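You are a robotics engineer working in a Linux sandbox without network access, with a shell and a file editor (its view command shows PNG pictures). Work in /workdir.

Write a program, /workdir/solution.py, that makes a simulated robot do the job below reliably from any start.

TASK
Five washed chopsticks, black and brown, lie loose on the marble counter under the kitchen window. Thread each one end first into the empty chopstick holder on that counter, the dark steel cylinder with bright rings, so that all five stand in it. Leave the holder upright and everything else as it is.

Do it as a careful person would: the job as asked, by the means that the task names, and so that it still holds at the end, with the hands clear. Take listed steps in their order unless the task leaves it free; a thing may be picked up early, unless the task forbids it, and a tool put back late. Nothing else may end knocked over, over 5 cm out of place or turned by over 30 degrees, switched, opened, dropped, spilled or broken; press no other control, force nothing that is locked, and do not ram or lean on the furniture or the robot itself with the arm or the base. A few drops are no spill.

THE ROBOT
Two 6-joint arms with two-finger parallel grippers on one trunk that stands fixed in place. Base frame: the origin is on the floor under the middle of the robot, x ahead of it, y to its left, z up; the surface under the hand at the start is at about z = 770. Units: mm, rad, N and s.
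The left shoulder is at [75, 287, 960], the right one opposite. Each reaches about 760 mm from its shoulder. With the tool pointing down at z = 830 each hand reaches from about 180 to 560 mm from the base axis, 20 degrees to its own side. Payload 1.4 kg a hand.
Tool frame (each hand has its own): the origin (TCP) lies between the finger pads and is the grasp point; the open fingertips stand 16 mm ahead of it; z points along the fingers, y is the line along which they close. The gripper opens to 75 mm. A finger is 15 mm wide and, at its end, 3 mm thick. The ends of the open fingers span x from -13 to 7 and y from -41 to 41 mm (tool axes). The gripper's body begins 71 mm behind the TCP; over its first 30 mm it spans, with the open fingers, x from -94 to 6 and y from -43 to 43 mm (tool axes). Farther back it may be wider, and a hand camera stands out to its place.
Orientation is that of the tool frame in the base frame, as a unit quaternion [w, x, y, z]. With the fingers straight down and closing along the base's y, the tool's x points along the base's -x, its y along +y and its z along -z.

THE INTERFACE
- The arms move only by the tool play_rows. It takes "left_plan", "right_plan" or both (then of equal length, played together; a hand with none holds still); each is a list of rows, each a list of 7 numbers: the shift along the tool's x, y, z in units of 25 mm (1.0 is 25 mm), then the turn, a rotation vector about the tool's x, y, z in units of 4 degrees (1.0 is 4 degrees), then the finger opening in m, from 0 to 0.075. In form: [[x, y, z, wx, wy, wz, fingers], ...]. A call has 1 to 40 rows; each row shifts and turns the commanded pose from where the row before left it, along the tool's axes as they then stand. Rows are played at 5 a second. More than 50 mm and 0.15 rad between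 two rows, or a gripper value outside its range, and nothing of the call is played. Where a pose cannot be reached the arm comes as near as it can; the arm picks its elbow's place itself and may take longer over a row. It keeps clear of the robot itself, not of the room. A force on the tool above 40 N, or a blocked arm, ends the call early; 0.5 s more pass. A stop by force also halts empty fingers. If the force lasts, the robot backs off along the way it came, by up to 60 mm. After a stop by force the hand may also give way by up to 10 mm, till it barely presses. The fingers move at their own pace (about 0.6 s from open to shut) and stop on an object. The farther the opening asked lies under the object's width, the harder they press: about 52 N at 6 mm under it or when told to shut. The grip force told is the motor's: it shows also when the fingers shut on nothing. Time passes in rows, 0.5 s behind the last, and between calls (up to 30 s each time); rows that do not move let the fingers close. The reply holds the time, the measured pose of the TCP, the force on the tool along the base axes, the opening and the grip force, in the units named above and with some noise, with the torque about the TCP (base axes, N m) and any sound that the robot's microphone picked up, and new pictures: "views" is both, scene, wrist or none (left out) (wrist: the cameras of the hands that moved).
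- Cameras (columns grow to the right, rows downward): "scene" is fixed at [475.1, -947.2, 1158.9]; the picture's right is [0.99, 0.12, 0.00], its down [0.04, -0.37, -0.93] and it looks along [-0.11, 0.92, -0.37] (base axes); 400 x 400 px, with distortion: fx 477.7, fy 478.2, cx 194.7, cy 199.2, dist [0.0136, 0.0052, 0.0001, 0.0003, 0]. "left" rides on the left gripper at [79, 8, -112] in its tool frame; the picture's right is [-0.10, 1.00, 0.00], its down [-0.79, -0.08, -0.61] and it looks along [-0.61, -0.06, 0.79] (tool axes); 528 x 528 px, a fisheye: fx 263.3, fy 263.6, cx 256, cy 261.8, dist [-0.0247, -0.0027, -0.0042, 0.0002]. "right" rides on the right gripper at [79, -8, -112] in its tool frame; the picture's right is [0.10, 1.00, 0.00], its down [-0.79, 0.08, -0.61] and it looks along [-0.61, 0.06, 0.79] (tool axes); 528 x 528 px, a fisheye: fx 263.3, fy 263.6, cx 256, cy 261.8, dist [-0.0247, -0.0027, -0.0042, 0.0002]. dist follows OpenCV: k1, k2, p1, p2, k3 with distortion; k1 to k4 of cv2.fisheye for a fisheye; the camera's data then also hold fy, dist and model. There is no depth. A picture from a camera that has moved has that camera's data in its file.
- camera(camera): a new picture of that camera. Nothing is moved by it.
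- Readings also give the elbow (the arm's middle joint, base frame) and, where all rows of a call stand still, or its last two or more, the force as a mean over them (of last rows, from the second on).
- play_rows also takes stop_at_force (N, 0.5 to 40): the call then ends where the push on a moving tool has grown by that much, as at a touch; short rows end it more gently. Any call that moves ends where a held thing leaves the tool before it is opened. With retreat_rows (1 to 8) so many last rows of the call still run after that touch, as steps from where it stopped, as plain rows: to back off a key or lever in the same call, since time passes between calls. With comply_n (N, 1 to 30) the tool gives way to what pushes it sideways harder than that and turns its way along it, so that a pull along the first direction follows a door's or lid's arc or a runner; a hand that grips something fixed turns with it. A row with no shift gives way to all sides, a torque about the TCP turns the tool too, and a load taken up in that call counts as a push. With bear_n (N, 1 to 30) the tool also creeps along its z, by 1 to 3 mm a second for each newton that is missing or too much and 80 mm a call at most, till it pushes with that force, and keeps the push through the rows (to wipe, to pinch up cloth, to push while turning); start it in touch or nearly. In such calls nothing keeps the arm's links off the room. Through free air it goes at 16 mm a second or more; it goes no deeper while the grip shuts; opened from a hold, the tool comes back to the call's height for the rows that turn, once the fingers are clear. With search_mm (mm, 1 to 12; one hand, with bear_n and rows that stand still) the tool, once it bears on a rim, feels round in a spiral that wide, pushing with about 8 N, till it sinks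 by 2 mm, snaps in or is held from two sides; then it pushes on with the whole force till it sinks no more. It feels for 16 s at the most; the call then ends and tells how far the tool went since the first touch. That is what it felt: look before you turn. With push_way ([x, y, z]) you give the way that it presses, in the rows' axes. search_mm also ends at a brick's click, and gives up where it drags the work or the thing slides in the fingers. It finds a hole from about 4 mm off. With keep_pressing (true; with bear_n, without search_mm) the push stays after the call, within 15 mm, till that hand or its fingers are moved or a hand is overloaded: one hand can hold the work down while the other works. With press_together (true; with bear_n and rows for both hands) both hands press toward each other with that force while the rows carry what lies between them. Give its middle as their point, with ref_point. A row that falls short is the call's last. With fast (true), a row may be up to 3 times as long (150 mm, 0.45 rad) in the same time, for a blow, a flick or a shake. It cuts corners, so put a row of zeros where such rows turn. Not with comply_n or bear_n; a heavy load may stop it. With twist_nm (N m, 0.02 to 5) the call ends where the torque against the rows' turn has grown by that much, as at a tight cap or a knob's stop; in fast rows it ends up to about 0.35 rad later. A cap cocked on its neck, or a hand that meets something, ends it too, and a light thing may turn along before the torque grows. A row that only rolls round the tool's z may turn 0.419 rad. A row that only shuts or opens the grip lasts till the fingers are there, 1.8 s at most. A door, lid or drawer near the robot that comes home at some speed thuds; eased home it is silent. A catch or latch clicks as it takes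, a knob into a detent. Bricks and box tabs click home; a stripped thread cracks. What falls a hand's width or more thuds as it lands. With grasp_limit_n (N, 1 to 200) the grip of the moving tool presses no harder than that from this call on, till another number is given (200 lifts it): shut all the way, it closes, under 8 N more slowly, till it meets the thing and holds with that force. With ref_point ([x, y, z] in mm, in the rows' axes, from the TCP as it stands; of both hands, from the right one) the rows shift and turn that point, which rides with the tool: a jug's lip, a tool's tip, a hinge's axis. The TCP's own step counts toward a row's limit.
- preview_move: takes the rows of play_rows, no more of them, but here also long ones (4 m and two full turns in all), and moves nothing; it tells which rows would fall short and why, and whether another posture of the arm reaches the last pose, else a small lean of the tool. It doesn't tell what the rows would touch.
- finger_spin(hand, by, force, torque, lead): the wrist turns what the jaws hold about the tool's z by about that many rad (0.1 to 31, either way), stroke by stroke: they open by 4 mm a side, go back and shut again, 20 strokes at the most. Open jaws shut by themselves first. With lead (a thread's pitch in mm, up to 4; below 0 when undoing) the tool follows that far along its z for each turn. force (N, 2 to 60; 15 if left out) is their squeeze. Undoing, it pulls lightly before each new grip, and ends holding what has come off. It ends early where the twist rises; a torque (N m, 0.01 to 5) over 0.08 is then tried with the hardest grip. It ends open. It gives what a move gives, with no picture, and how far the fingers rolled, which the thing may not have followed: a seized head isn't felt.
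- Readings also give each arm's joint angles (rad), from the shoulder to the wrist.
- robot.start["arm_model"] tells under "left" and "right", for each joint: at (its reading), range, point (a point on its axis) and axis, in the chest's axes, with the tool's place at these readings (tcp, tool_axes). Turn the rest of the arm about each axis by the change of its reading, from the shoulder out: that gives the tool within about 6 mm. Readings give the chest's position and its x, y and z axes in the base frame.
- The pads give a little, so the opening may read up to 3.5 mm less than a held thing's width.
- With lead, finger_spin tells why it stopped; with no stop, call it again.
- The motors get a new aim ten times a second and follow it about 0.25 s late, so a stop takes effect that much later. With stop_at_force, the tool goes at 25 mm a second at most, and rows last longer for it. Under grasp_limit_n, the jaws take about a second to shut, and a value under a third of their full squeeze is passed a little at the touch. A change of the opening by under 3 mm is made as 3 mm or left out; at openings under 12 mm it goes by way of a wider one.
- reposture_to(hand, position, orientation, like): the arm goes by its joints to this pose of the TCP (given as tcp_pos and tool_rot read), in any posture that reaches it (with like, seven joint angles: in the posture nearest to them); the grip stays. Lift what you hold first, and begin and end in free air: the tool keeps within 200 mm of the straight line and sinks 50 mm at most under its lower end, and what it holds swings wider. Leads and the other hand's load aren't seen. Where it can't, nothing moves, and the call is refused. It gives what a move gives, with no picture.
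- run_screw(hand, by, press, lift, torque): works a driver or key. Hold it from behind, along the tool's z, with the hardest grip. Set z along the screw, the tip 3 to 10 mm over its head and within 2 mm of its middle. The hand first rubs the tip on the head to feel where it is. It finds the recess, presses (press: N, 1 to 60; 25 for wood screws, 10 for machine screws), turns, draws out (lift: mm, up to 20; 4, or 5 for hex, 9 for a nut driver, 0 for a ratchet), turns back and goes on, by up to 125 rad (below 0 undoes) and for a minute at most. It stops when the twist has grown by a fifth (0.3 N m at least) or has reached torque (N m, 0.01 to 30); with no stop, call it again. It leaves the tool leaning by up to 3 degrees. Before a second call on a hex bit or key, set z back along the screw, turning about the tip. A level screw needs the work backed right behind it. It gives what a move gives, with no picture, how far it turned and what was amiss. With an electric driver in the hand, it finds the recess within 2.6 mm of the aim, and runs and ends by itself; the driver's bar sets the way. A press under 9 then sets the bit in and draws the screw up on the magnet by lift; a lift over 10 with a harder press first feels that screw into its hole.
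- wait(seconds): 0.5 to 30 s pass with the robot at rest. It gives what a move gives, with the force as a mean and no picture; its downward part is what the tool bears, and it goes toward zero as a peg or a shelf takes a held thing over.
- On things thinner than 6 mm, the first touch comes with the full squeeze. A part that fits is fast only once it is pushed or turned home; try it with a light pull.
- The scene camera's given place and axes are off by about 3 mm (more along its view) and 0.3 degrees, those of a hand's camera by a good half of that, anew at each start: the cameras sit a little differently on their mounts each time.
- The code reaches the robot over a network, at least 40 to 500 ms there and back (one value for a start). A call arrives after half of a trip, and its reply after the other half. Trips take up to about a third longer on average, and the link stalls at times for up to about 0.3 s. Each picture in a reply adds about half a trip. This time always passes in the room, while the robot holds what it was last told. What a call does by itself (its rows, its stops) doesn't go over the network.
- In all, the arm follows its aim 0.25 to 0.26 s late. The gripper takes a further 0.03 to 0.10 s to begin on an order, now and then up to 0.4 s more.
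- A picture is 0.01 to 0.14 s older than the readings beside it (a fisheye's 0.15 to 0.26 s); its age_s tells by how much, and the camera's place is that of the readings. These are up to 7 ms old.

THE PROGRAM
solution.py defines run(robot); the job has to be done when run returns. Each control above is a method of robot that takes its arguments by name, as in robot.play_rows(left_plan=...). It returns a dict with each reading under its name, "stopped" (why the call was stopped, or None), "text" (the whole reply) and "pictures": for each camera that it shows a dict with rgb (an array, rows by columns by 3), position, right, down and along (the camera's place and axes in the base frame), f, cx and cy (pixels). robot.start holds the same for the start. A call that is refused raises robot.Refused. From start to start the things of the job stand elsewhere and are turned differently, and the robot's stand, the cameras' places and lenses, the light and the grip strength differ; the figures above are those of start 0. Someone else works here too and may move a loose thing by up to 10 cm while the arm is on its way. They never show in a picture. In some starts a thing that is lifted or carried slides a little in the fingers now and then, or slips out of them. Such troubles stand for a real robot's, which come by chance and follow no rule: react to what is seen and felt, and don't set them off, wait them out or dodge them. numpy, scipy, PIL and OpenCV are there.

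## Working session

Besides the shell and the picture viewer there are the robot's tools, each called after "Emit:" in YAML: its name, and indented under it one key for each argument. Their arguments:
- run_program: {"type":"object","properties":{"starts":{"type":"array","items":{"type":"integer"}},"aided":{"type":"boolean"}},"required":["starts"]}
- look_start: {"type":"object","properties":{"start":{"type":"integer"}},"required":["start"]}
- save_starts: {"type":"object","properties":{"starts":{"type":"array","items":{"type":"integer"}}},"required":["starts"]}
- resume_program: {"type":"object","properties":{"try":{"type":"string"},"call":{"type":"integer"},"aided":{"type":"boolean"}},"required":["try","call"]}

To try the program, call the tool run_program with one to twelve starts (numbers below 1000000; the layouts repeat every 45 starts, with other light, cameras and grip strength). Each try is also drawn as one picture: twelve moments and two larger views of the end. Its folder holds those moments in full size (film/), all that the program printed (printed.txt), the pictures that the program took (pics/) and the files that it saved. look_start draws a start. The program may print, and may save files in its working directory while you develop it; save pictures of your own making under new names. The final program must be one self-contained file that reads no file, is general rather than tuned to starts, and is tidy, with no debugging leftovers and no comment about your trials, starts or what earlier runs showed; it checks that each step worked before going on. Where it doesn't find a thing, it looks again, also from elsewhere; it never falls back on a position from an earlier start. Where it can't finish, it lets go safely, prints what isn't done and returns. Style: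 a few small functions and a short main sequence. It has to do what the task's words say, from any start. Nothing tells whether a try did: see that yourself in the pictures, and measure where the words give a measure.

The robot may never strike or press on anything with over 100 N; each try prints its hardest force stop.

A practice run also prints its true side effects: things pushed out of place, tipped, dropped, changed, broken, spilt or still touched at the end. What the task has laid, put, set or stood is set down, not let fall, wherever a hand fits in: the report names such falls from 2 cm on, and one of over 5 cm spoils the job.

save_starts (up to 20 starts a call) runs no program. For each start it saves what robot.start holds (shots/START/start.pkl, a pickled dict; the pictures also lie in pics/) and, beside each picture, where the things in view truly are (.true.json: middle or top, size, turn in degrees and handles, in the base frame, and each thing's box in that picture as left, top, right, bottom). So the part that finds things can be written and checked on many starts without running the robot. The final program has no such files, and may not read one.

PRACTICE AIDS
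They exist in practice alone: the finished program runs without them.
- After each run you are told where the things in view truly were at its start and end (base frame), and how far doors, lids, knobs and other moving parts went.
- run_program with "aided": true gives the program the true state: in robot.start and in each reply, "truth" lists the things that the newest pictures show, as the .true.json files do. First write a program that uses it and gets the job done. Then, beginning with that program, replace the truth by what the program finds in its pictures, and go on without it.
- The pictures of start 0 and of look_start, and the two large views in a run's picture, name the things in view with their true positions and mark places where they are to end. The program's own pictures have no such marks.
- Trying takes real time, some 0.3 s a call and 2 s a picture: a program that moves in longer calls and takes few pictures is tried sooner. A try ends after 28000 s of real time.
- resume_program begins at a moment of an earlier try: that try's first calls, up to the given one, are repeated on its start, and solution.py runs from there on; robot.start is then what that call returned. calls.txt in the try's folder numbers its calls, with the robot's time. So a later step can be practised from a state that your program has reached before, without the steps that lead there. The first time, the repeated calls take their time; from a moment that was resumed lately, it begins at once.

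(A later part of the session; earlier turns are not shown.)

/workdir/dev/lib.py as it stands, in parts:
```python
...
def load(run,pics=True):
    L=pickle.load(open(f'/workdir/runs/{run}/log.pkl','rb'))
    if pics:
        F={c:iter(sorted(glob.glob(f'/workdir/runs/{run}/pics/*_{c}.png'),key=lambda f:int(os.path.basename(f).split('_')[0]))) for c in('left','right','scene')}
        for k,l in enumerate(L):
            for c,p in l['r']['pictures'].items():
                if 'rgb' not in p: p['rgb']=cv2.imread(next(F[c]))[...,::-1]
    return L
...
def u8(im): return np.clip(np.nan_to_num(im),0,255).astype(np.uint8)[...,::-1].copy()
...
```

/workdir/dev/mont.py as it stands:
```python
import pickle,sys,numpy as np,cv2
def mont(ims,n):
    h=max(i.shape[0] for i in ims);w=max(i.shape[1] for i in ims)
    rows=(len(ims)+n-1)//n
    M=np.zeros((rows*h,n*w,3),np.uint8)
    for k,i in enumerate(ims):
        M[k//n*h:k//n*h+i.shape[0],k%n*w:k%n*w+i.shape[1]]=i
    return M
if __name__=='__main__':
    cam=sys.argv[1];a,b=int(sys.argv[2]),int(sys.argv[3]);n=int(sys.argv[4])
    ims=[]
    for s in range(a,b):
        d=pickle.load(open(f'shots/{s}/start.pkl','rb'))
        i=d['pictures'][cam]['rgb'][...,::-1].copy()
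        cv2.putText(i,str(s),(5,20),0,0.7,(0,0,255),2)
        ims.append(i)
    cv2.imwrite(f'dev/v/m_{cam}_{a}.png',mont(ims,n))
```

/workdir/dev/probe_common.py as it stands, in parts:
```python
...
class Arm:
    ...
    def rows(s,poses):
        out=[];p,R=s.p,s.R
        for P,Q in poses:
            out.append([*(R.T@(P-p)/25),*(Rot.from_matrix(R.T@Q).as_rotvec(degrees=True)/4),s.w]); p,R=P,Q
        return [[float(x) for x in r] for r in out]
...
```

```bash
cd /workdir && cat src/5_do.py; cat dev/mk.sh dev/wrap.py dev/lib.py dev/tfind.py
```

```text
# ---------------------------------------------------------------- moving

REST = (420, 210, 1040, -42, 125, 0)
LOOKOUTS = ((290, 270, 1080, 0, 156, 0), (370, 230, 1000, -15, 172, 75), (400, 230, 1000, -15, 168, -75),
            (470, 90, 1090, -28, 135, 0), REST)


def steps_between(links):
    """The shifts and turns, in the tool's own axes, from each pose to the next."""
    back = np.swapaxes(links.axes[:-1], -1, -2)
    return apply(back, np.diff(links.tcp, axis=0)), Rotation.from_matrix(back @ links.axes[1:]).as_rotvec()


class Arm:
    """One arm: where it was last sent, what it reads, and how it holds a chopstick."""

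    def __init__(self, robot, side):
        self.robot, self.side, self.build = robot, side, nominal(side)
        self.reply, self.opening, self.hold = robot.start, WIDE, None
        self.aim = self.q

    @property
    def q(self):
        return read_joints(self.reply, self.side)

    @property
    def links(self):
        return forward(self.build, self.q)

    @property
    def gripping(self):
        return self.opening == SHUT and 1.2 < self.reply[self.side + "_gripper_width"] < 9

    def posture(self, x, y, z, heading, pitch, roll):
        """The posture for a pose that is given in degrees and for the left arm, mirrored for the right."""
        sign = SIGN[self.side]
        return inverse(self.build, np.array([x, y * sign, z]), aimed(*np.radians([heading * sign, pitch, roll * sign])))

    def follow(self, postures, stride=40.0):
        """Go through postures on straight joint paths, at up to stride mm a row."""
        if not np.all(np.isfinite(postures)):
            raise Setback("a pose is out of reach")
        path = [self.aim]
        for goal in postures:
            shifts, turns = steps_between(forward(nominal(self.side), np.linspace(path[-1], goal, 21)))
            count = 20 * max(np.linalg.norm(shifts, axis=1).max(), 300 * np.linalg.norm(turns, axis=1).max()) / stride
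            path += [*np.linspace(path[-1], goal, int(count) + 2)[1:], goal]
        shifts, turns = steps_between(forward(nominal(self.side), np.array([*path, path[-1]])))
        rows = np.column_stack([shifts / 25, np.degrees(turns) / 4, np.full(len(shifts), self.opening / 1000)])
        for first in range(0, len(rows), 40):
            self.reply = self.robot.play_rows(**{self.side + "_plan": rows[first:first + 40].tolist()})
            note('aim', side=self.side, q=path[min(first + 40, len(path) - 1)])
            if self.reply["stopped"]:
                self.aim = self.q
                raise Setback(f"the {self.side} arm stopped: {self.reply['stopped']}")
        self.aim = path[-1]

    def travel(self, counter, goal):
        way = [self.aim, *route(self, counter, self.aim, goal)]
        room = free_room(self, counter, np.linspace(way[:-1], way[1:], 40))
        note('travel', room=room.min(), ends=(room[0, 0], room[-1, -1]), vias=len(way) - 2)
        if room.min() < min(room[0, 0], room[-1, -1], 10) - 10:
            raise Setback("there is no free way")
        self.follow(way[1:])

    def shifted(self, q, by):
        links = forward(self.build, q)
        return inverse(self.build, links.tcp + by, links.axes)

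    def shift(self, *moves, stride=12.0):
        self.follow([self.shifted(self.aim, by) for by in np.cumsum(moves, 0)], stride)

    def lower_to_touch(self, step, most):
        """Step down until the hand no longer follows."""
        for _ in range(int(most / step)):
            height = self.links.tcp[2]
            self.shift(-step * UP)
            if height - self.links.tcp[2] < 0.35 * step:
                return

    def grip(self, opening):
        self.opening = opening
        self.follow([self.aim, self.aim])

    def look(self):
        return View(self.side, {**self.reply, **self.robot.camera(camera=self.side)}, self.build)


# ---------------------------------------------------------------- the job

def first_look(robot, arms):
    """Look the counter over with both hands, calibrate the arms on the pictures, and note what is there."""
    views = [View(side, robot.start, nominal(side)) for side in arms]
    for arm in arms.values():
        arm.follow([arm.posture(*LOOKOUTS[0])])
    for arm, pose in product(arms.values(), LOOKOUTS):
        arm.follow([arm.posture(*pose)])
        views.append(arm.look())
    for side, build in calibrate(views).items():
        arms[side].build = build
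    counter = Counter(map_clutter(views))
    take_stock(counter, views)
    return counter


def take_stock(counter, views):
    """Note the holder and the lying chopsticks; of several sightings the closest counts."""
    place, likeness = max((find_holder(view, [620, 0], 240) for view in views), key=lambda found: found[1])
    if likeness < 0.8:
        raise Setback("the holder is not in sight")
    sightings = [(np.linalg.norm(at_height(ends.mean(0), LYING) - view.position), ends)
                 for view in views for ends in find_sticks(view, place)]
    counter.holder, counter.lying = place, []
    counter.update([ends for _, ends in sorted(sightings, key=lambda sighting: -sighting[0])])
    note('stock', holder=place, lying=counter.lying)


def look_again(arms, counter):
    views = []
    for arm, pose in product(arms.values(), LOOKOUTS):
        arm.travel(counter, arm.posture(*pose))
        views.append(arm.look())
    take_stock(counter, views)


def touch_down(arm, close):
    """From a posture just above the counter, correct the sideways miss and go down until the fingertips touch."""
    arm.follow([close], 12)
    wanted = forward(arm.build, close).tcp
    miss = wanted - arm.links.tcp
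    arm.shift(at_height(miss[:2], miss[2] - 14), stride=6)
    arm.lower_to_touch(6, 30)
    note('touch', miss=miss, off=arm.links.tcp - wanted + 18 * UP)
    if arm.links.tcp[2] > wanted[2] - 8:
        raise Setback("the fingers met something above the counter")


def pick_up(arm, counter, ends, order, grasp):
    arm.travel(counter, pinching(arm, counter, ends[::order], grasp[None], ends)[0][0, 0])
    seen = find_sticks(arm.look(), counter.holder)
    note('hover', ends=ends[::order], seen=seen)
    counter.forget(ends)
    counter.update(seen)
    found = next((new for new in counter.lying if alike(new, ends)), None)
    if found is None:
        raise Setback("the chopstick is no longer where it was seen")
    order = 1 if (found[1] - found[0]) @ (ends[1] - ends[0]) * order > 0 else -1
    (hover, close, _), cost = (part[0] for part in pinching(arm, counter, found[::order], grasp[None], found))
    if np.isinf(cost):
        raise Setback("the chopstick needs another grasp")
    arm.opening = NARROW
    arm.follow([hover])
    touch_down(arm, close)
    arm.grip(SHUT)
    note('shut', ends=found[::order], grasp=grasp, side=arm.side)
    if not arm.gripping:
        raise Setback("the fingers shut on nothing")
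    counter.forget(found)
    arm.hold = grasp[:2]
    arm.follow([close, hover], 10)
    note('lifted', side=arm.side, hold=arm.hold)
    if not arm.gripping:
        raise Setback("the chopstick did not come up")


def lay_down(arm, arms, counter):
    spot, (hover, close, _) = choose_spot(arm, arms, counter)
    arm.travel(counter, hover)
    touch_down(arm, close)
    arm.hold = None
    arm.grip(NARROW)
    arm.follow([close, hover], 12)
    counter.update([spot])
    note('laid', ends=spot)


def holder_stayed(watcher, counter):
    """Look at the holder and note its place; tells whether that is where it was thought to be."""
    place, likeness = find_holder(watcher.look(), counter.holder, 130)
    if likeness < 0.7:
        raise Setback("the holder is not in sight")
    moved, counter.holder = np.linalg.norm(place - counter.holder), place
    return moved < 10


def thread_in(arm, watcher, counter):
    for _ in range(4):
        way, lean, cost = threading(arm, counter, arm.hold)
        if np.isinf(cost):
            raise Setback("the holder is out of this arm's reach")
        arm.travel(counter, way[0])
        note('above', side=arm.side, hold=arm.hold, way=way, lean=lean, cost=cost)
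        if holder_stayed(watcher, counter):
            break
    else:
        raise Setback("the holder's place is not clear")
    arm.follow(way[1:3], 14)
    note('entered', side=arm.side, hold=arm.hold)
    if not holder_stayed(watcher, counter):
        arm.follow(way[1::-1], 14)
        return thread_in(arm, watcher, counter)
    arm.follow(way[3:-1], 12)
    arm.lower_to_touch(8, 72)
    note('bottom', side=arm.side, hold=arm.hold, tip=held_points(arm.links, arm.hold)[0], holder=counter.holder)
    if not arm.gripping:
        raise Setback("the chopstick slipped out")
    arm.hold = None
    arm.grip(LOOSE)
    counter.leans.append(lean)
    back = unit(at_height(arm.links.axes[:2, 2], 0.0))
    arm.shift(-25 * back + 25 * UP, -35 * back + 45 * UP)
    note('released', side=arm.side)


def go_to_rest(arm, counter):
    arm.opening, arm.hold = WIDE, None
    arm.travel(counter, arm.posture(*REST))


def recover(arm, arms, counter):
    """After a setback: lay down what is still held, and withdraw."""
    if arm.hold is not None and arm.gripping:
        lay_down(arm, arms, counter)
    elif arm.links.tcp[2] < COUNTER + 50:
        arm.grip(NARROW)
        arm.shift(50 * UP)
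    go_to_rest(arm, counter)


def move_one(arms, counter):
    """Take one chopstick a step on: into the holder, or to a spot from where it can get there."""
    arm, ends, order, grasp = choose_pick(arms, counter)
    try:
        pick_up(arm, counter, ends, order, grasp)
        if grasp[1] == END_HOLDS[0, 1] and threading(arm, counter, arm.hold)[2] < RELAY_COST + 2:
            thread_in(arm, arms[OTHER[arm.side]], counter)
        else:
            lay_down(arm, arms, counter)
        go_to_rest(arm, counter)
    except Setback as setback:
        print("Trying again:", setback)
        note('setback', why=str(setback))
        recover(arm, arms, counter)
        counter.lying = []


def run(robot):
    arms = {side: Arm(robot, side) for side in SIGN}
    counter = first_look(robot, arms)
    for _ in range(14):
        if not counter.lying:
            look_again(arms, counter)
        if not counter.lying:
            break
        move_one(arms, counter)
    print(f"{len(counter.leans)} of {COUNT} chopsticks were put into the holder.")
#!/bin/bash
# usage: dev/mk.sh "('lifted','above')"
cd /workdir; cat src/*.py > solution.py; sed "s/%SPY%/${1:-()}/" dev/wrap.py >> solution.py; python -c "import ast;ast.parse(open('solution.py').read())"; wc -l solution.py


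# ---- dev wrapper
import pickle as _pk, traceback as _tb, time as _tm
_run = run
_LOG = []
_R = []
SPY = %SPY%
class _Rec:
    def __init__(s, robot):
        s._r = robot; s.Refused = robot.Refused; s.start = robot.start
        _LOG.append(dict(name='start', args={}, r=robot.start, notes=[])); _R.append(s)
    def __getattr__(s, n):
        def f(**k):
            r = getattr(s._r, n)(**k)
            _LOG.append(dict(name=n, args=k, r=r, notes=[]))
            return r
        return f
def note(tag, **k):
    if tag == 'run': return
    _LOG[-1]['notes'].append((tag, k))
    if tag in SPY: _R[0].camera(camera='scene'); _LOG[-1]['notes'].append(('spy', dict(tag=tag, **k)))
_cal = calibrate
def calibrate(views):
    b = _cal(views); note('builds', **{k: tuple(v) for k, v in b.items()}); return b
def run(robot):
    try:
        _run(_Rec(robot))
    except Exception:
        print(_tb.format_exc()[-900:])
    finally:
        for l in _LOG:
            l['r'] = dict(l['r']); l['r']['pictures'] = {c: {a: b for a, b in p.items() if a != 'rgb'} for c, p in l['r'].get('pictures', {}).items()}
        _pk.dump(_LOG, open('log.pkl', 'wb'))
import sys,pickle,glob,os,time,numpy as np,cv2
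sys.path.insert(0,'/workdir/dev')
from mont import mont
np.set_printoptions(suppress=True,linewidth=220,precision=2)
NOTES=[]
def note(tag,**k): NOTES.append((tag,k))
for f in sorted(glob.glob('/workdir/src/*.py')): exec(compile(open(f).read(),f,'exec'))
def load(run,pics=True):
    L=pickle.load(open(f'/workdir/runs/{run}/log.pkl','rb'))
    if pics:
        F={c:iter(sorted(glob.glob(f'/workdir/runs/{run}/pics/*_{c}.png'),key=lambda f:int(os.path.basename(f).split('_')[0]))) for c in('left','right','scene')}
        for k,l in enumerate(L):
            for c,p in l['r']['pictures'].items():
                if 'rgb' not in p: p['rgb']=cv2.imread(next(F[c]))[...,::-1]
    return L
def true_sticks(things):
    o=[]
    for t in things:
        if t['name']=='chopstick':
            a=np.radians(t['yaw']); d=np.array([np.cos(a),np.sin(a)])*120; o.append([t['centre'][:2]-d,t['centre'][:2]+d])
    return np.array(o)
def true_holder(things):
    for t in things:
        if t['name']=='chopstick holder': return np.array(t.get('top',t.get('centre'))[:2])
def u8(im): return np.clip(np.nan_to_num(im),0,255).astype(np.uint8)[...,::-1].copy()
def cal_views(s):
    L=load(f'006_start{s}'); E,P=pickle.load(open('/workdir/dev/E.pkl','rb'))[s]; E={k:Build(*b) for k,b in E.items()}
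    V=[View(c,l['r'],E[c]) for l in L for c in l['r']['pictures'] if c!='scene']
    return L,V,E
def seg_dist(P,e):
    d=e[1]-e[0]; t=np.clip((P-e[0])@d/(d@d),0,1); return np.linalg.norm(P-e[0]-t[...,None]*d,axis=-1)
def px(p): return tuple(int(round(x)) for x in ((np.array(p)[:2]-CORNER)/CELL)[::-1])
def views_of(run,idx=None):
    L=load(run); B=[{s:Build(*b) for s,b in k.items()} for l in L for t,k in l['notes'] if t=='builds'][0]; V={}
    for i,l in enumerate(L):
        r=l['r']
        if 'left_joint angles' in r: R=r
        for c in r['pictures']:
            if c!='scene' and (idx is None or i in idx): v=View(c,{**R,**r},B[c]); v.truth=r.get('truth'); v.tags=[t for t,_ in l['notes']]; V[i,c]=v
    return V
exec(open('/workdir/dev/lib.py').read())
import types
LAY=pickle.load(open('/workdir/dev/lay.pkl','rb'))
ROWS=[]
for run in sys.argv[1:]:
    V=views_of(run); L=load(run,False); keys=sorted(V); t0=time.time()
    edge=front_edge([V[k] for k in keys[:12]]); miss=[]; fp=[]; errs=[]; cnt={}
    for k in keys:
        v=V[k]; H=true_holder(v.truth) if true_holder(v.truth) is not None else LAY[int(run.split('start')[1])%45]['holder']
        if 'holder' in v.tags and 'stock' not in v.tags: continue
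        T=true_sticks([t for t in v.truth if t['name']=='chopstick' and t['centre'][2]<780])
        hov=[n['ends'] for t,n in L[k[0]]['notes'] if t=='hover']
        NOTES.clear(); F=find_sticks(v,types.SimpleNamespace(holder=H,edge=edge,lying=hov))
        def match(e): return next((u for u in T if alike(e,u) and np.linalg.norm(e.mean(0)-u.mean(0))<25),None)
        for t,n in NOTES: ROWS.append(dict(n,true=match(n['ends']) is not None,run=run,k=k,ok=any(e is n['ends'] for e in F),hov=bool(hov)))
        for e in F:
            u=match(e)
            if u is None: fp.append((k,e.round().astype(int).ravel().tolist()))
            elif hov and alike(e,hov[0]): d=unit(u[1]-u[0]); errs.append(((e-u).mean(0)@d,(e-u).mean(0)@sideways(d)))
        if k[0]<=22:
            for u in T: kk=tuple(u.mean(0).round().astype(int).tolist()); cnt[kk]=cnt.get(kk,0)+any(match(e) is not None and np.allclose(match(e),u) for e in F)
        if hov and not any(alike(e,hov[0]) for e in F): miss.append(k)
    print(run,'edge',edge,'seen',list(cnt.values()),'hovermiss',miss,'err',np.abs(errs).max(0).round(),'fp',fp,'%.0fs'%(time.time()-t0),flush=True)
pickle.dump(ROWS,open('/workdir/dev/rows.pkl','wb'))
```

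```bash
cd /workdir && ls runs | tail -15 && cat > /tmp/r.py <<'E'
exec(open('/workdir/dev/lib.py').read())
R=pickle.load(open('/workdir/dev/rows.pkl','rb'))
print(len(R))
def solid(r): return r['c70']>0.45 and r['c15']>0.2
print('FALSE accepted')
for r in R:
    if not r['true'] and r['ok']:
        print(r['run'][-6:],r['k'],r['ends'].round().astype(int).ravel(),r['n'],'c70 %.2f c15 %.2f lev %.2f'%(r['c70'],r['c15'],r['level']),r['beyond'],r['within'],r['slack'])
E
python /tmp/r.py | head -120
```

```text
006_start4
006_start5
006_start7
007_start0
007_start1
008_start0
008_start1
009_start2
009_start3
009_start4
009_start5
009_start6
009_start7
009_start8
009_start9
2719
FALSE accepted
start0 (12, 'left') [ 274 -459  268 -219] 118 c70 0.75 c15 0.51 lev 0.71 [0.09  nan] [0.5 nan] 12
start0 (12, 'left') [ 276 -467  268 -227] 120 c70 0.77 c15 0.52 lev 0.77 [0.02  nan] [0.45 0.68] 12
start0 (18, 'right') [ 266 -497  264 -257] 120 c70 0.77 c15 0.51 lev 0.82 [0.01 0.2 ] [0.34 0.22] 12
start0 (18, 'right') [ 264 -493  266 -253] 120 c70 0.76 c15 0.46 lev 0.80 [0.01 0.22] [0.38 0.24] 12
start0 (24, 'right') [ 275 -496  514 -482] 40 c70 0.46 c15 0.36 lev 1.04 [-0.06   nan] [0.37  nan] 3
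start0 (103, 'right') [ 276 -497  515 -488] 110 c70 0.47 c15 0.37 lev 0.98 [-0.02   nan] [0.34  nan] 3
start0 (103, 'right') [ 270 -493  269 -253] 105 c70 0.71 c15 0.25 lev 0.90 [ 0. nan] [0.52  nan] 12
start0 (103, 'right') [ 270 -493  268 -253] 105 c70 0.71 c15 0.25 lev 0.88 [ 0. nan] [0.51  nan] 12
start0 (164, 'left') [ 277 -455  268 -216] 120 c70 0.77 c15 0.50 lev 0.84 [0.19  nan] [0.45 0.7 ] 3
start0 (164, 'left') [ 275 -465  268 -225] 120 c70 0.77 c15 0.54 lev 0.77 [0.01  nan] [0.43 0.66] 12
start0 (164, 'left') [ 274 -463  268 -223] 120 c70 0.74 c15 0.52 lev 0.70 [0.03  nan] [0.44 0.66] 12
start0 (170, 'right') [ 266 -495  264 -255] 120 c70 0.77 c15 0.50 lev 0.82 [0.   0.21] [0.4  0.23] 12
start0 (170, 'right') [ 264 -491  266 -251] 120 c70 0.77 c15 0.46 lev 0.81 [-0.    0.23] [0.45 0.25] 12
start1 (18, 'right') [ 258 -389  266 -149] 120 c70 0.71 c15 0.21 lev 0.86 [-0.01 -0.05] [0.66 0.2 ] 12
start1 (149, 'right') [ 264 -385  264 -145] 120 c70 0.75 c15 0.23 lev 0.93 [-0.   0.1] [0.49 0.13] 12
start1 (184, 'left') [ 267 -373  267 -133] 114 c70 0.78 c15 0.50 lev 0.69 [0.01  nan] [0.31  nan] 12
start1 (188, 'right') [ 268 -389  268 -149] 120 c70 0.62 c15 0.32 lev 0.85 [0.02  nan] [0.63 0.61] 12
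start2 (12, 'left') [ 266 -367  266 -127] 120 c70 0.80 c15 0.53 lev 0.77 [0.04  nan] [0.43 0.75] 12
start2 (18, 'right') [ 258 -393  267 -153] 118 c70 0.71 c15 0.20 lev 0.82 [ 0.   -0.14] [ nan 0.16] 12
start2 (42, 'left') [ 266 -373  266 -133] 115 c70 0.79 c15 0.51 lev 0.79 [-0. nan] [0.36  nan] 12
start2 (46, 'right') [ 268 -391  263 -151] 120 c70 0.58 c15 0.30 lev 0.79 [0.02 0.27] [0.59 0.55] 12
start2 (72, 'left') [ 268 -373  266 -133] 118 c70 0.78 c15 0.54 lev 0.82 [-0. nan] [0.38  nan] 12
start2 (76, 'right') [ 268 -391  263 -151] 120 c70 0.57 c15 0.30 lev 0.82 [0.03 0.3 ] [0.57 0.55] 12
start2 (78, 'right') [ 258 -393  267 -153] 118 c70 0.70 c15 0.21 lev 0.81 [ 0.  -0.1] [ nan 0.16] 12
start2 (106, 'left') [ 266 -391  269 -151] 81 c70 0.69 c15 0.65 lev 0.84 [ nan 0.04] [ nan 0.69] 12
start2 (106, 'left') [272 -27 270 213] 85 c70 0.54 c15 0.25 lev 0.94 [0.01  nan] [0.3 nan] 12
start2 (106, 'left') [272 -21 269 219] 81 c70 0.54 c15 0.25 lev 0.92 [0.05  nan] [0.33  nan] 12
start2 (151, 'right') [ 274 -396  513 -388] 45 c70 0.45 c15 0.35 lev 0.96 [-0.07   nan] [0.33  nan] 3
start2 (196, 'left') [ 268 -373  266 -133] 118 c70 0.79 c15 0.53 lev 0.78 [ 0. nan] [0.37  nan] 12
start2 (200, 'right') [ 268 -391  263 -151] 120 c70 0.57 c15 0.30 lev 0.79 [0.04 0.29] [0.57 0.55] 12
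start2 (202, 'right') [ 259 -391  267 -151] 120 c70 0.69 c15 0.22 lev 0.82 [ 0.   -0.04] [0.57 0.2 ] 12
start3 (12, 'left') [ 267 -381  265 -141] 110 c70 0.80 c15 0.47 lev 0.79 [-0. nan] [0.32  nan] 12
start3 (18, 'right') [ 261 -387  268 -147] 120 c70 0.73 c15 0.22 lev 0.85 [ 0.01 -0.03] [0.62 0.22] 12
start3 (133, 'right') [277 364 274 604] 120 c70 0.54 c15 0.34 lev 0.75 [ 0.12 -0.26] [0.26 0.22] 3
start3 (133, 'right') [ 265 -463  275 -223] 48 c70 0.72 c15 0.67 lev 0.98 [ nan 0.04] [ nan 0.38] 12
start3 (133, 'right') [ 263 -463  275 -223] 48 c70 0.71 c15 0.67 lev 0.98 [ nan 0.03] [ nan 0.37] 12
start3 (133, 'right') [274 341 277 581] 117 c70 0.54 c15 0.32 lev 0.77 [ nan 0.08] [ nan 0.57] 12
start3 (165, 'left') [ 266 -379  266 -139] 119 c70 0.79 c15 0.50 lev 0.78 [-0.01   nan] [0.38  nan] 12
start3 (169, 'right') [ 265 -391  265 -151] 120 c70 0.64 c15 0.30 lev 0.91 [0.05  nan] [0.63 0.62] 12
start4 (0, 'right') [402 414 326 187] 112 c70 0.57 c15 0.53 lev 0.71 [nan 0.2] [nan 0.5] 3
start4 (12, 'left') [ 270 -469  265 -229] 116 c70 0.72 c15 0.46 lev 0.70 [0.01  nan] [0.3 nan] 12
start4 (22, 'right') [266 247 270 487] 120 c70 0.59 c15 0.51 lev 0.65 [0.27  nan] [0.67 0.49] 12
start4 (24, 'right') [ 273 -209  266   31] 49 c70 0.64 c15 0.59 lev 0.81 [0.06  nan] [0.38  nan] 12
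start4 (95, 'left') [257  33 268 273] 66 c70 0.63 c15 0.41 lev 0.71 [0.06  nan] [0.43  nan] 12
start4 (134, 'right') [ 267 -481  267 -241] 120 c70 0.74 c15 0.48 lev 0.93 [-0.    0.07] [0.46 0.24] 12
start4 (134, 'right') [ 267 -481  267 -241] 120 c70 0.74 c15 0.48 lev 0.93 [-0.    0.07] [0.46 0.24] 12
start4 (167, 'left') [ 269 -467  266 -227] 120 c70 0.72 c15 0.46 lev 0.65 [0.01  nan] [0.34 0.65] 12
start4 (177, 'right') [266 245 270 485] 120 c70 0.60 c15 0.52 lev 0.66 [0.24  nan] [0.69 0.52] 12
start5 (4, 'left') [ 633 -547  393 -539] 66 c70 0.58 c15 0.34 lev 0.53 [-0.05   nan] [0.22  nan] 3
start5 (12, 'left') [ 269 -381  264 -141] 119 c70 0.81 c15 0.57 lev 0.82 [-0.02   nan] [0.47  nan] 12
start5 (16, 'right') [ 269 -391  268 -151] 120 c70 0.60 c15 0.30 lev 0.90 [0.01  nan] [0.58 0.56] 12
start5 (131, 'left') [ 269 -375  266 -135] 120 c70 0.81 c15 0.59 lev 0.86 [0.04  nan] [0.5  0.73] 12
start5 (135, 'right') [ 269 -391  266 -151] 120 c70 0.58 c15 0.30 lev 0.86 [0.01  nan] [0.59 0.51] 12
start5 (137, 'right') [ 261 -385  268 -145] 120 c70 0.69 c15 0.23 lev 0.80 [0.   0.15] [0.61 0.24] 12
start5 (155, 'left') [ 268 -377  268 -137] 120 c70 0.81 c15 0.57 lev 0.87 [0.01  nan] [0.45 0.76] 12
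start5 (159, 'right') [ 268 -389  268 -149] 120 c70 0.60 c15 0.30 lev 0.86 [0.02  nan] [0.61 0.6 ] 12
start5 (161, 'right') [ 261 -385  268 -145] 120 c70 0.68 c15 0.22 lev 0.84 [-0.    0.03] [0.6  0.19] 12
start5 (179, 'left') [ 268 -375  266 -135] 120 c70 0.81 c15 0.56 lev 0.85 [0.03  nan] [0.45 0.73] 12
start5 (183, 'right') [ 268 -389  268 -149] 120 c70 0.59 c15 0.29 lev 0.87 [0.03  nan] [0.61 0.57] 12
start5 (185, 'right') [ 261 -387  268 -147] 120 c70 0.68 c15 0.21 lev 0.83 [0.   0.01] [0.57 0.18] 12
start5 (203, 'left') [ 268 -377  268 -137] 120 c70 0.80 c15 0.61 lev 0.92 [0.01  nan] [0.5  0.76] 12
start5 (207, 'right') [ 269 -391  265 -151] 120 c70 0.56 c15 0.29 lev 0.82 [0.01  nan] [0.58 0.44] 12
start5 (209, 'right') [ 261 -389  268 -149] 120 c70 0.68 c15 0.22 lev 0.85 [0.   0.12] [0.47 0.24] 12
start5 (227, 'left') [ 268 -379  266 -139] 120 c70 0.80 c15 0.54 lev 0.87 [0.01  nan] [0.46 0.74] 12
start5 (231, 'right') [ 268 -391  268 -151] 120 c70 0.61 c15 0.30 lev 0.84 [0.01  nan] [0.62 0.56] 12
start5 (233, 'right') [ 261 -387  268 -147] 120 c70 0.69 c15 0.22 lev 0.82 [0.01 0.07] [0.58 0.2 ] 12
start5 (257, 'left') [ 266 -375  268 -135] 120 c70 0.80 c15 0.55 lev 0.84 [0.02  nan] [0.44 0.77] 12
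start5 (261, 'right') [ 268 -389  268 -149] 120 c70 0.61 c15 0.29 lev 0.84 [0.03  nan] [0.62 0.58] 12
start5 (263, 'right') [ 261 -389  268 -149] 120 c70 0.68 c15 0.23 lev 0.87 [0.01 0.11] [0.48 0.27] 12
start5 (281, 'left') [ 268 -377  266 -137] 120 c70 0.82 c15 0.57 lev 0.83 [0.02  nan] [0.47 0.76] 12
start5 (285, 'right') [ 268 -389  268 -149] 120 c70 0.60 c15 0.29 lev 0.86 [0.03  nan] [0.61 0.58] 12
start5 (287, 'right') [ 261 -387  268 -147] 120 c70 0.67 c15 0.22 lev 0.89 [0.01 0.01] [0.58 0.21] 12
start5 (291, 'right') [264 261 270 501] 120 c70 0.59 c15 0.38 lev 0.67 [0.2  0.25] [0.57 0.33] 12
start5 (305, 'left') [ 267 -373  267 -133] 120 c70 0.82 c15 0.61 lev 0.85 [0.04  nan] [0.5  0.77] 3
start5 (305, 'left') [ 266 -373  268 -133] 120 c70 0.82 c15 0.60 lev 0.84 [0.03  nan] [0.46 0.78] 12
start5 (309, 'right') [ 269 -389  268 -149] 120 c70 0.58 c15 0.30 lev 0.88 [0.03  nan] [0.57 0.58] 12
start5 (311, 'right') [ 261 -389  268 -149] 120 c70 0.68 c15 0.22 lev 0.87 [0.01 0.04] [0.52 0.22] 12
start5 (329, 'left') [ 268 -377  266 -137] 120 c70 0.81 c15 0.58 lev 0.83 [ 0. nan] [0.51 0.74] 12
start5 (333, 'right') [ 269 -391  266 -151] 120 c70 0.57 c15 0.30 lev 0.83 [ 0. nan] [0.58 0.52] 12
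start5 (335, 'right') [ 261 -387  268 -147] 120 c70 0.69 c15 0.21 lev 0.80 [ 0.01 -0.02] [0.59 0.21] 12
start6 (16, 'right') [ 270 -391  261 -151] 120 c70 0.52 c15 0.22 lev 0.85 [-0.09   nan] [0.17 0.53] 12
start6 (22, 'right') [267 255 271 495] 120 c70 0.56 c15 0.46 lev 0.61 [0.25  nan] [0.63 0.4 ] 12
start6 (24, 'right') [ 266 -181  277   59] 42 c70 0.59 c15 0.43 lev 0.70 [0.11  nan] [0.46  nan] 12
start6 (157, 'left') [ 268 -463  262 -223] 120 c70 0.71 c15 0.40 lev 0.77 [0.05  nan] [0.32 0.66] 12
start6 (157, 'left') [ 265 -455  262 -215] 120 c70 0.71 c15 0.50 lev 0.64 [0.14  nan] [0.43 0.65] 12
start7 (0, 'right') [419 445 494 673] 111 c70 0.51 c15 0.43 lev 0.53 [ 0. nan] [0.34  nan] 3
start7 (12, 'left') [ 268 -421  265 -181] 101 c70 0.71 c15 0.43 lev 0.74 [0.01  nan] [0.28  nan] 12
start7 (18, 'right') [ 260 -437  262 -197] 120 c70 0.76 c15 0.23 lev 0.85 [0.   0.27] [0.56 0.26] 12
start7 (91, 'right') [ 271 -445  511 -441] 119 c70 0.45 c15 0.43 lev 0.99 [0.11  nan] [0.42 0.44] 3
start7 (91, 'right') [ 263 -441  264 -201] 84 c70 0.73 c15 0.30 lev 0.85 [0.01  nan] [0.61  nan] 12
start8 (70, 'right') [321 261 315 501] 67 c70 0.56 c15 0.44 lev 0.67 [  nan -0.06] [ nan 0.44] 12
start9 (12, 'left') [ 273 -469  265 -229] 109 c70 0.76 c15 0.48 lev 0.78 [0.01  nan] [0.34  nan] 3
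start9 (12, 'left') [ 271 -461  265 -221] 118 c70 0.75 c15 0.54 lev 0.76 [0.07  nan] [0.46  nan] 12
start9 (18, 'right') [ 266 -489  264 -249] 120 c70 0.77 c15 0.44 lev 0.85 [0.01 0.22] [0.53 0.24] 12
start9 (18, 'right') [ 266 -489  263 -249] 120 c70 0.77 c15 0.36 lev 0.81 [0.01 0.15] [0.53 0.19] 12
start9 (125, 'left') [ 271 -465  265 -225] 117 c70 0.75 c15 0.52 lev 0.72 [-0. nan] [0.41  nan] 12
start9 (125, 'left') [ 273 -467  265 -227] 118 c70 0.76 c15 0.48 lev 0.78 [-0.01   nan] [0.35  nan] 12
start9 (131, 'right') [ 266 -489  264 -249] 120 c70 0.76 c15 0.48 lev 0.85 [-0.    0.21] [0.46 0.21] 12
start9 (131, 'right') [ 264 -487  266 -247] 120 c70 0.76 c15 0.46 lev 0.84 [-0.01  0.23] [0.48 0.24] 12
start9 (183, 'left') [ 271 -459  265 -219] 120 c70 0.75 c15 0.49 lev 0.83 [0.08  nan] [0.45 0.65] 12
start9 (189, 'right') [ 266 -491  264 -251] 120 c70 0.78 c15 0.52 lev 0.85 [-0.   0.2] [0.43 0.23] 12
start9 (189, 'right') [ 264 -489  266 -249] 120 c70 0.77 c15 0.51 lev 0.85 [-0.    0.23] [0.45 0.26] 12
start9 (193, 'right') [263 251 266 491] 120 c70 0.60 c15 0.54 lev 0.64 [0.26  nan] [0.78 0.53] 12
```

```bash
cd /workdir && cat dev/an.py && python dev/an.py 009_start3 | head -60 && cat > /tmp/r.py <<'E'
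exec(open('/workdir/dev/lib.py').read())
R=pickle.load(open('/workdir/dev/rows.pkl','rb'))
for r in R:
    if r['true'] and r['ends'][:,0].max()<335 and r['run'].endswith('8'):
        print(r['run'][-6:],r['k'],r['ends'].round().astype(int).ravel(),r['n'],'c70 %.2f c15 %.2f lev %.2f'%(r['c70'],r['c15'],r['level']),r['beyond'],r['within'],r['slack'],r['ok'])
LAY=pickle.load(open('/workdir/dev/lay.pkl','rb'))
for s in (8,14,24): print(LAY[s])
E
python /tmp/r.py | head -90
```

```text
exec(open('/workdir/dev/lib.py').read())
def f(a,n=0): return '['+' '.join(('%.'+str(n)+'f')%x for x in np.ravel(a))+']'
def an(run,full=True):
    L=load(run,False); B=None; last={}; print('==',run,len(L),'calls')
    for i,l in enumerate(L):
        r=l['r']
        if 'left_joint angles' in r: R=r
        if r.get('stopped'): print(i,'STOP',r['stopped'],r['text'][:0])
        if 'sound' in r: print(i,'SOUND',r['sound'])
        for tag,k in l['notes']:
            t='%3d %3.0fs %s '%(i,R['clock'],tag)
            if tag=='above': last=k
            if tag=='builds': B={s:Build(*b) for s,b in k.items()}; print(t,{s:f(np.degrees(b.offsets),1) for s,b in B.items()})
            elif tag=='setback': print(t,k['why'])
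            elif not full: continue
            elif tag=='stock': print(t,f(k['holder']),[f(e) for e in k['lying']])
            elif tag=='pick': print(t,k['side'],f(k['ends']),f(np.degrees(k['grasp'][[0,2]])),k['grasp'][1],'%.1f'%k['cost'])
            elif tag=='travel':
                if k['room']<20: print(t,'%.0f'%k['room'],f(k['ends']),k['vias'])
            elif tag=='hover':
                T=true_sticks(r.get('truth') or []); o=''
                for e in k['seen']:
                    if alike(e,k['ends']):
                        if (e[1]-e[0])@(k['ends'][1]-k['ends'][0])<0: e=e[::-1]
                        o+=' shift'+f(e[0]-k['ends'][0])
                        for u in T:
                            if alike(e,u):
                                d=unit(e[1]-e[0]); u=u if (u[1]-u[0])@d>0 else u[::-1]; o+=' err along %.0f side %.0f %.0f'%((e[0]-u[0])@d,(e[0]-u[0])@sideways(d),(e[1]-u[1])@sideways(d))
                print(t,len(k['seen']),o)
            elif tag=='touch': print(t,f(k['miss']),f(k['off']))
            elif tag in('shut','lifted'): print(t,R[k['side']+'_gripper_width'],end='; ' if tag=='shut' else '\n')
            elif tag=='holder' and B: 
                H=true_holder(r.get('truth') or [])
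                if not any(g=='stock' for g,_ in l['notes']):
                    o=''
                    if 'hold' in last:
                        P=held_points(forward(B[last['side']],read_joints(R,last['side'])),last['hold'],[1-120/last['hold'][1],1-240/last['hold'][1],1])
                        u=min([u for u in r.get('truth') or [] if u['name']=='chopstick'],key=lambda u:np.linalg.norm(u['centre']-P[0]),default=None)
                        if u: o='held d'+f(u['centre']-P[0])
                    print(t,f(k['best'][:2]-H) if H is not None else f(k['best']),'%.2f'%k['score'],H,o)
            elif tag=='bottom': print(t,f(k['tip']-[*k['holder'],FLOOR]),R[k['side']+'_gripper_width'])
            elif tag=='above': print(t,f(k['lean'],1),'%.1f'%k['cost'])
            elif tag=='spy':
                T=[u for u in r.get('truth') or [] if u['name']=='chopstick']
                if 'hold' in k:
                    P=held_points(forward(B[k['side']],read_joints(R,k['side'])),k['hold'],[1-120/k['hold'][1],1-240/k['hold'][1],1])
                    u=min(T,key=lambda u:np.linalg.norm(u['centre']-P[0]),default=None)
                    if u: print('         truth',k['tag'],'d',f(u['centre']-P[0]),'z',u['foot_top_z'],'exp',f(sorted(P[1:,2])))
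                elif k['tag'] in('released','setback'):
                    H=true_holder(r['truth']); print('         truth',H,[f(np.r_[u['centre'][:2]-H,u['foot_top_z']]) for u in T if u['centre'][2]>780 or k['tag']=='setback'] if H is not None else T)
if __name__=='__main__':
    for run in sys.argv[1:]: an(run)
== 009_start3 176 calls
 22  36s builds  {'left': '[0.2 -0.2 -0.1 -0.2 -0.2 -1.4]', 'right': '[-0.2 -0.1 -0.1 -3.3 1.0 2.2]'}
 22  36s stock  [588 88] ['[615 -138 387 -64]', '[435 376 388 140]', '[558 158 512 393]', '[342 -158 424 -384]', '[280 105 354 333]']
 22  36s pick  left [512 393 558 158] [5 -8] 218.0 -0.8
 22  36s travel  19 [123 19] 2
 24  55s hover  2  shift[-6 2] err along -2 side -2 -5
 29  62s touch  [1 1 -4] [4 1 2]
 30  64s shut  4.8;  31  67s lifted  4.8
 31  67s travel  16 [16 96] 3
 32  74s above  [0.9 -0.4] 0.7
 33  74s holder  [2 -3] 1.56 [588.  90.] held d[-2 -4 -4]
 35  77s holder  [1 -5] 1.55 [588.  90.] held d[-2 -1 -5]
 42  88s bottom  [-14 5 4] 4.8
 45  96s pick  left [388 140 435 376] [15 0] 218.0 0.5
 47  99s hover  3  shift[-4 -2] err along -3 side 2 0
 52 107s touch  [3 -0 -2] [1 -3 -0]
 53 108s shut  4.8;  54 111s lifted  4.8
 55 117s above  [0.7 -0.7] 0.5
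 56 117s holder  [2 -3] 1.56 [588.  90.] held d[-3 -3 -5]
 58 121s holder  [3 -2] 1.55 [588.  90.] held d[-3 -1 -6]
 65 131s bottom  [-12 5 4] 4.8
 68 139s pick  left [352 331 277 103] [15 0] 218.0 0.5
 70 144s hover  1  shift[-3 2] err along 1 side -4 -3
 75 151s touch  [2 1 -2] [3 1 -1]
 76 153s shut  4.8;  77 156s lifted  4.8
 78 162s above  [1.0 -0.0] 0.5
 79 162s holder  [2 -3] 1.55 [588.  90.] held d[-2 -0 -2]
 81 166s holder  [3 -2] 1.53 [588.  90.] held d[-2 0 -3]
 88 176s bottom  [-15 -2 3] 4.8
 91 184s pick  right [342 -158 424 -384] [15 0] 218.0 1.0
 93 188s hover  1  shift[0 -3] err along 2 side -1 -1
 98 196s touch  [3 -1 -1] [3 2 1]
 99 198s shut  4.8; 100 200s lifted  4.8
101 206s above  [0.3 1.0] 1.0
102 206s holder  [2 -1] 1.50 [588.  90.] held d[-4 1 -4]
104 209s holder  [2 -1] 1.49 [588.  90.] held d[-3 1 -3]
111 220s bottom  [-0 -15 4] 4.8
114 229s pick  right [608 -134 379 -63] [-5 0] 120.0 8.5
116 232s hover  1  shift[7 -2] err along 0 side 1 -2
121 240s touch  [2 1 -4] [4 2 2]
122 241s shut  4.8; 123 244s lifted  4.8
128 252s touch  [2 -0 -4] [4 3 2]
131 260s pick  right [408 -23 592 -177] [5 0] 218.0 1.1
133 264s hover  1  shift[5 3] err along 3 side 2 1
138 272s touch  [1 1 -3] [3 4 1]
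139 274s shut  4.8; 140 276s lifted  4.8
141 282s above  [0.8 0.6] 1.1
142 282s holder  [1 -2] 1.46 [588.  90.] held d[-4 3 -2]
144 286s holder  [1 -2] 1.47 [588.  90.] held d[-5 3 -3]
152 298s bottom  [-8 -5 3] 4.8
154 303s travel  20 [20 126] 1
175 341s stock  [590 85] []
start8 (0, 'left') [316 122 318 362] 120 c70 0.55 c15 0.49 lev 0.60 [ 0.04 -0.01] [0.49 0.51] 3 True
start8 (0, 'left') [316 121 319 361] 120 c70 0.55 c15 0.50 lev 0.62 [-0.01 -0.02] [0.49 0.52] 12 True
start8 (0, 'left') [319 139 318 379] 120 c70 0.54 c15 0.24 lev 0.62 [ 0.07 -0.08] [0.18 0.03] 12 False
start8 (0, 'right') [318 124 320 364] 120 c70 0.65 c15 0.62 lev 0.65 [-0.09 -0.05] [0.6  0.64] 3 True
start8 (0, 'right') [318 125 321 365] 120 c70 0.65 c15 0.62 lev 0.66 [-0.08 -0.1 ] [0.63 0.63] 12 True
start8 (0, 'right') [318 139 320 379] 120 c70 0.65 c15 0.62 lev 0.65 [ 0.51 -0.12] [0.61 0.11] 12 False
start8 (4, 'left') [318 123 320 363] 120 c70 0.54 c15 0.46 lev 0.66 [-0.07 -0.05] [0.4  0.51] 3 True
start8 (4, 'left') [318 125 319 365] 120 c70 0.54 c15 0.45 lev 0.63 [-0.06 -0.03] [0.42 0.46] 12 True
start8 (4, 'left') [319 139 319 379] 120 c70 0.54 c15 0.45 lev 0.65 [ 0.27 -0.06] [0.45 0.03] 12 False
start8 (6, 'left') [318 121 319 361] 120 c70 0.48 c15 0.35 lev 0.70 [0.05 0.08] [0.38 0.49] 12 True
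start8 (8, 'left') [319 120 320 360] 120 c70 0.54 c15 0.40 lev 0.78 [-0.17 -0.1 ] [0.37 0.52] 3 True
start8 (8, 'left') [319 121 321 361] 120 c70 0.53 c15 0.40 lev 0.78 [-0.2  -0.11] [0.38 0.51] 12 True
start8 (8, 'left') [321 139 319 379] 120 c70 0.54 c15 0.29 lev 0.78 [ 0.09 -0.02] [0.22 0.03] 12 False
start8 (14, 'right') [318 112 320 352] 71 c70 0.66 c15 0.60 lev 0.73 [-0.13   nan] [0.53  nan] 3 True
start8 (14, 'right') [318 113 321 353] 70 c70 0.66 c15 0.60 lev 0.74 [-0.13   nan] [0.57  nan] 12 True
start8 (14, 'right') [315 139 328 379] 58 c70 0.65 c15 0.35 lev 0.71 [0.05  nan] [0.24  nan] 12 False
start8 (22, 'right') [323 119 321 359] 120 c70 0.55 c15 0.43 lev 0.80 [-0.22  0.01] [0.46 0.4 ] 3 True
start8 (22, 'right') [322 119 322 359] 120 c70 0.55 c15 0.43 lev 0.81 [-0.13 -0.2 ] [0.51 0.42] 12 True
start8 (24, 'left') [319 139 315 379] 66 c70 0.58 c15 0.35 lev 0.65 [-0.01   nan] [0.28  nan] 12 True
start8 (111, 'left') [320 374 316 134] 68 c70 0.66 c15 0.43 lev 0.56 [0.02  nan] [0.21  nan] 3 False
start8 (111, 'left') [315 123 321 363] 65 c70 0.65 c15 0.43 lev 0.57 [ nan 0.01] [ nan 0.57] 12 True
start8 (111, 'left') [318 139 320 379] 75 c70 0.66 c15 0.34 lev 0.58 [ nan 0.02] [ nan 0.09] 12 False
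start8 (135, 'left') [317 121 320 360] 120 c70 0.53 c15 0.46 lev 0.65 [-0.04 -0.07] [0.38 0.53] 3 True
start8 (135, 'left') [318 121 319 361] 120 c70 0.53 c15 0.47 lev 0.64 [-0.09 -0.05] [0.4  0.52] 12 True
start8 (135, 'left') [319 139 319 379] 120 c70 0.52 c15 0.41 lev 0.64 [ 0.28 -0.09] [ 0.39 -0.02] 12 False
start8 (137, 'left') [318 121 319 361] 120 c70 0.46 c15 0.35 lev 0.71 [0.05 0.01] [0.4  0.48] 12 True
start8 (139, 'left') [319 124 319 364] 120 c70 0.53 c15 0.39 lev 0.75 [-0.23 -0.02] [0.38 0.46] 3 True
start8 (139, 'left') [319 121 321 361] 120 c70 0.53 c15 0.38 lev 0.77 [-0.19 -0.12] [0.36 0.51] 12 True
start8 (139, 'left') [321 139 319 379] 120 c70 0.54 c15 0.28 lev 0.77 [ 0.11 -0.01] [0.22 0.05] 12 False
start8 (145, 'right') [316 114 318 354] 76 c70 0.66 c15 0.60 lev 0.73 [-0.1  nan] [0.52  nan] 3 True
start8 (145, 'right') [316 115 317 355] 75 c70 0.67 c15 0.60 lev 0.73 [-0.12   nan] [0.55  nan] 12 True
start8 (145, 'right') [312 139 324 379] 68 c70 0.63 c15 0.30 lev 0.71 [0.02  nan] [0.24  nan] 12 False
start8 (153, 'right') [321 120 321 360] 120 c70 0.56 c15 0.45 lev 0.81 [-0.09 -0.28] [0.53 0.45] 3 True
start8 (153, 'right') [321 119 320 359] 120 c70 0.55 c15 0.45 lev 0.80 [-0.15 -0.11] [0.51 0.45] 12 True
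{'things': [{'name': 'chopstick', 'centre': [319.0, 240.0, 773.0], 'size': [240.0, 6.0, 7.0], 'yaw': 90.0, 'tilt': 0, 'foot_top_z': [770.0, 777.0], 'box': [160, 180, 181, 214]}, {'name': 'chopstick holder', 'top': [569.0, 40.0, 773.0], 'size': [60.0, 60.0], 'yaw': 0.0}, {'name': 'chopstick', 'centre': [361.0, 164.0, 773.0], 'size': [240.0, 6.0, 7.0], 'yaw': 92.0, 'tilt': 0, 'foot_top_z': [770.0, 777.0], 'box': [176, 189, 192, 228]}, {'name': 'chopstick', 'centre': [454.0, 360.0, 773.0], 'size': [240.0, 6.0, 7.0], 'yaw': -161.0, 'tilt': 0, 'foot_top_z': [770.0, 777.0], 'box': [186, 181, 265, 188]}, {'name': 'chopstick', 'centre': [377.0, -268.0, 773.0], 'size': [240.0, 6.0, 7.0], 'yaw': 94.0, 'tilt': 0, 'foot_top_z': [770.0, 777.0], 'box': [126, 269, 160, 366]}, {'name': 'chopstick', 'centre': [547.0, -215.0, 773.0], 'size': [240.0, 6.0, 7.0], 'yaw': 134.0, 'tilt': 0, 'foot_top_z': [770.0, 777.0], 'box': [220, 267, 350, 341]}, {'name': 'chopstick holder', 'centre': [569.0, 40.0, 845.0], 'size': [92.0, 88.0, 150.0], 'yaw': 0.0, 'tilt': 0, 'foot_top_z': [770.0, 920.0], 'box': [261, 147, 322, 245]}, {'name': 'cooking oil bottle', 'centre': [480.0, 500.0, 920.0], 'size': [112.0, 112.0, 300.0], 'yaw': -59.0, 'tilt': 0, 'foot_top_z': [770.0, 1070.0], 'box': [228, 52, 275, 175]}, {'name': 'bottle brush', 'centre': [705.0, 471.0, 931.0], 'size': [50.0, 50.0, 345.0], 'yaw': -1.0, 'tilt': 26, 'foot_top_z': [764.0, 1099.0], 'box': [311, 42, 342, 97]}, {'name': 'plastic ladle', 'centre': [723.0, 437.0, 939.0], 'size': [75.0, 30.0, 364.0], 'yaw': -1.0, 'tilt': 26, 'foot_top_z': [769.0, 1110.0], 'box': [347, 40, 383, 99]}], 'sticks': array([[[ 319.  ,  120.  ],
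        [ 319.  ,  360.  ]],

       [[ 365.19,   44.07],
        [ 356.81,  283.93]],

       [[ 567.46,  399.07],
        [ 340.54,  320.93]],

       [[ 385.37, -387.71],
        [ 368.63, -148.29]],

       [[ 630.36, -301.32],
        [ 463.64, -128.68]]]), 'holder': array([569.,  40.])}
{'things': [{'name': 'chopstick', 'centre': [321.0, 282.0, 773.0], 'size': [240.0, 6.0, 7.0], 'yaw': -91.0, 'tilt': 0, 'foot_top_z': [770.0, 777.0], 'box': [142, 278, 255, 361]}, {'name': 'chopstick holder', 'top': [615.0, 40.0, 773.0], 'size': [60.0, 60.0], 'yaw': 0.0}, {'name': 'chopstick', 'centre': [441.0, 162.0, 773.0], 'size': [240.0, 6.0, 7.0], 'yaw': 74.0, 'tilt': 0, 'foot_top_z': [770.0, 777.0], 'box': [123, 241, 244, 284]}, {'name': 'chopstick', 'centre': [547.0, 228.0, 773.0], 'size': [240.0, 6.0, 7.0], 'yaw': -106.0, 'tilt': 0, 'foot_top_z': [770.0, 777.0], 'box': [41, 238, 173, 280]}, {'name': 'chopstick', 'centre': [380.0, -310.0, 773.0], 'size': [240.0, 6.0, 7.0], 'yaw': -97.0, 'tilt': 0, 'foot_top_z': [770.0, 777.0], 'box': [308, 181, 365, 208]}, {'name': 'chopstick', 'centre': [551.0, -212.0, 773.0], 'size': [240.0, 6.0, 7.0], 'yaw': 89.0, 'tilt': 0, 'foot_top_z': [770.0, 777.0], 'box': [217, 179, 276, 207]}, {'name': 'chopstick holder', 'centre': [615.0, 40.0, 845.0], 'size': [92.0, 88.0, 150.0], 'yaw': 0.0, 'tilt': 0, 'foot_top_z': [770.0, 920.0], 'box': [128, 138, 180, 227]}, {'name': 'cooking oil bottle', 'centre': [480.0, 500.0, 920.0], 'size': [112.0, 112.0, 300.0], 'yaw': -59.0, 'tilt': 0, 'foot_top_z': [770.0, 1070.0], 'box': [-12, 151, 36, 377]}], 'sticks': array([[[ 323.09,  401.98],
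        [ 318.91,  162.02]],

       [[ 407.92,   46.65],
        [ 474.08,  277.35]],

       [[ 580.08,  343.35],
        [ 513.92,  112.65]],

       [[ 394.62, -190.89],
        [ 365.38, -429.11]],

       [[ 548.91, -331.98],
        [ 553.09,  -92.02]]]), 'holder': array([615.,  40.])}
{'things': [{'name': 'chopstick', 'centre': [328.0, 302.0, 773.0], 'size': [240.0, 6.0, 7.0], 'yaw': -94.0, 'tilt': 0, 'foot_top_z': [770.0, 777.0], 'box': [109, 155, 121, 188]}, {'name': 'chopstick holder', 'top': [627.0, -10.0, 773.0], 'size': [60.0, 60.0], 'yaw': 0.0}, {'name': 'chopstick', 'centre': [393.0, 198.0, 773.0], 'size': [240.0, 6.0, 7.0], 'yaw': 97.0, 'tilt': 0, 'foot_top_z': [770.0, 777.0], 'box': [129, 165, 161, 200]}, {'name': 'chopstick', 'centre': [569.0, 117.0, 773.0], 'size': [240.0, 6.0, 7.0], 'yaw': 22.0, 'tilt': 0, 'foot_top_z': [770.0, 777.0], 'box': [178, 176, 233, 198]}, {'name': 'chopstick', 'centre': [417.0, -342.0, 773.0], 'size': [240.0, 6.0, 7.0], 'yaw': -76.0, 'tilt': 0, 'foot_top_z': [770.0, 777.0], 'box': [186, 262, 256, 327]}, {'name': 'chopstick', 'centre': [544.0, -298.0, 773.0], 'size': [240.0, 6.0, 7.0], 'yaw': -81.0, 'tilt': 0, 'foot_top_z': [770.0, 777.0], 'box': [237, 241, 303, 301]}, {'name': 'chopstick holder', 'centre': [627.0, -10.0, 845.0], 'size': [92.0, 88.0, 150.0], 'yaw': 0.0, 'tilt': 0, 'foot_top_z': [770.0, 920.0], 'box': [231, 142, 272, 212]}, {'name': 'cooking oil bottle', 'centre': [480.0, 450.0, 920.0], 'size': [112.0, 112.0, 300.0], 'yaw': -59.0, 'tilt': 0, 'foot_top_z': [770.0, 1070.0], 'box': [134, 71, 166, 153]}, {'name': 'dough slab', 'centre': [450.0, -580.0, 781.0], 'size': [85.0, 60.0, 22.0], 'yaw': 0.0, 'tilt': 0, 'foot_top_z': [770.0, 792.0]}], 'sticks': array([[[ 336.37,  421.71],
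        [ 319.63,  182.29]],

       [[ 407.62,   78.89],
        [ 378.38,  317.11]],

       [[ 457.74,   72.05],
        [ 680.26,  161.95]],

       [[ 387.97, -225.56],
        [ 446.03, -458.44]],

       [[ 525.23, -179.48],
        [ 562.77, -416.52]]]), 'holder': array([627., -10.])}
```

```bash
cd /workdir && cat > /tmp/v.py <<'E'
exec(open('/workdir/dev/lib.py').read())
ims=[]
for run in ('009_start3','009_start6','009_start9'):
    L=load(run)
    n=0
    for i,l in enumerate(L):
        if any(t=='above' for t,_ in l['notes']):
            n+=1
            if n in (1,4):
                for m in L[i+1:i+3]:
                    for c,p in m['r']['pictures'].items():
                        if c!='scene': ims.append(u8(p['rgb']))
print(len(ims))
cv2.imwrite('/workdir/dev/v/a.png',np.vstack([np.hstack(ims[:3]),np.hstack(ims[3:6])]))
E
python /tmp/v.py
```

```text
6
```

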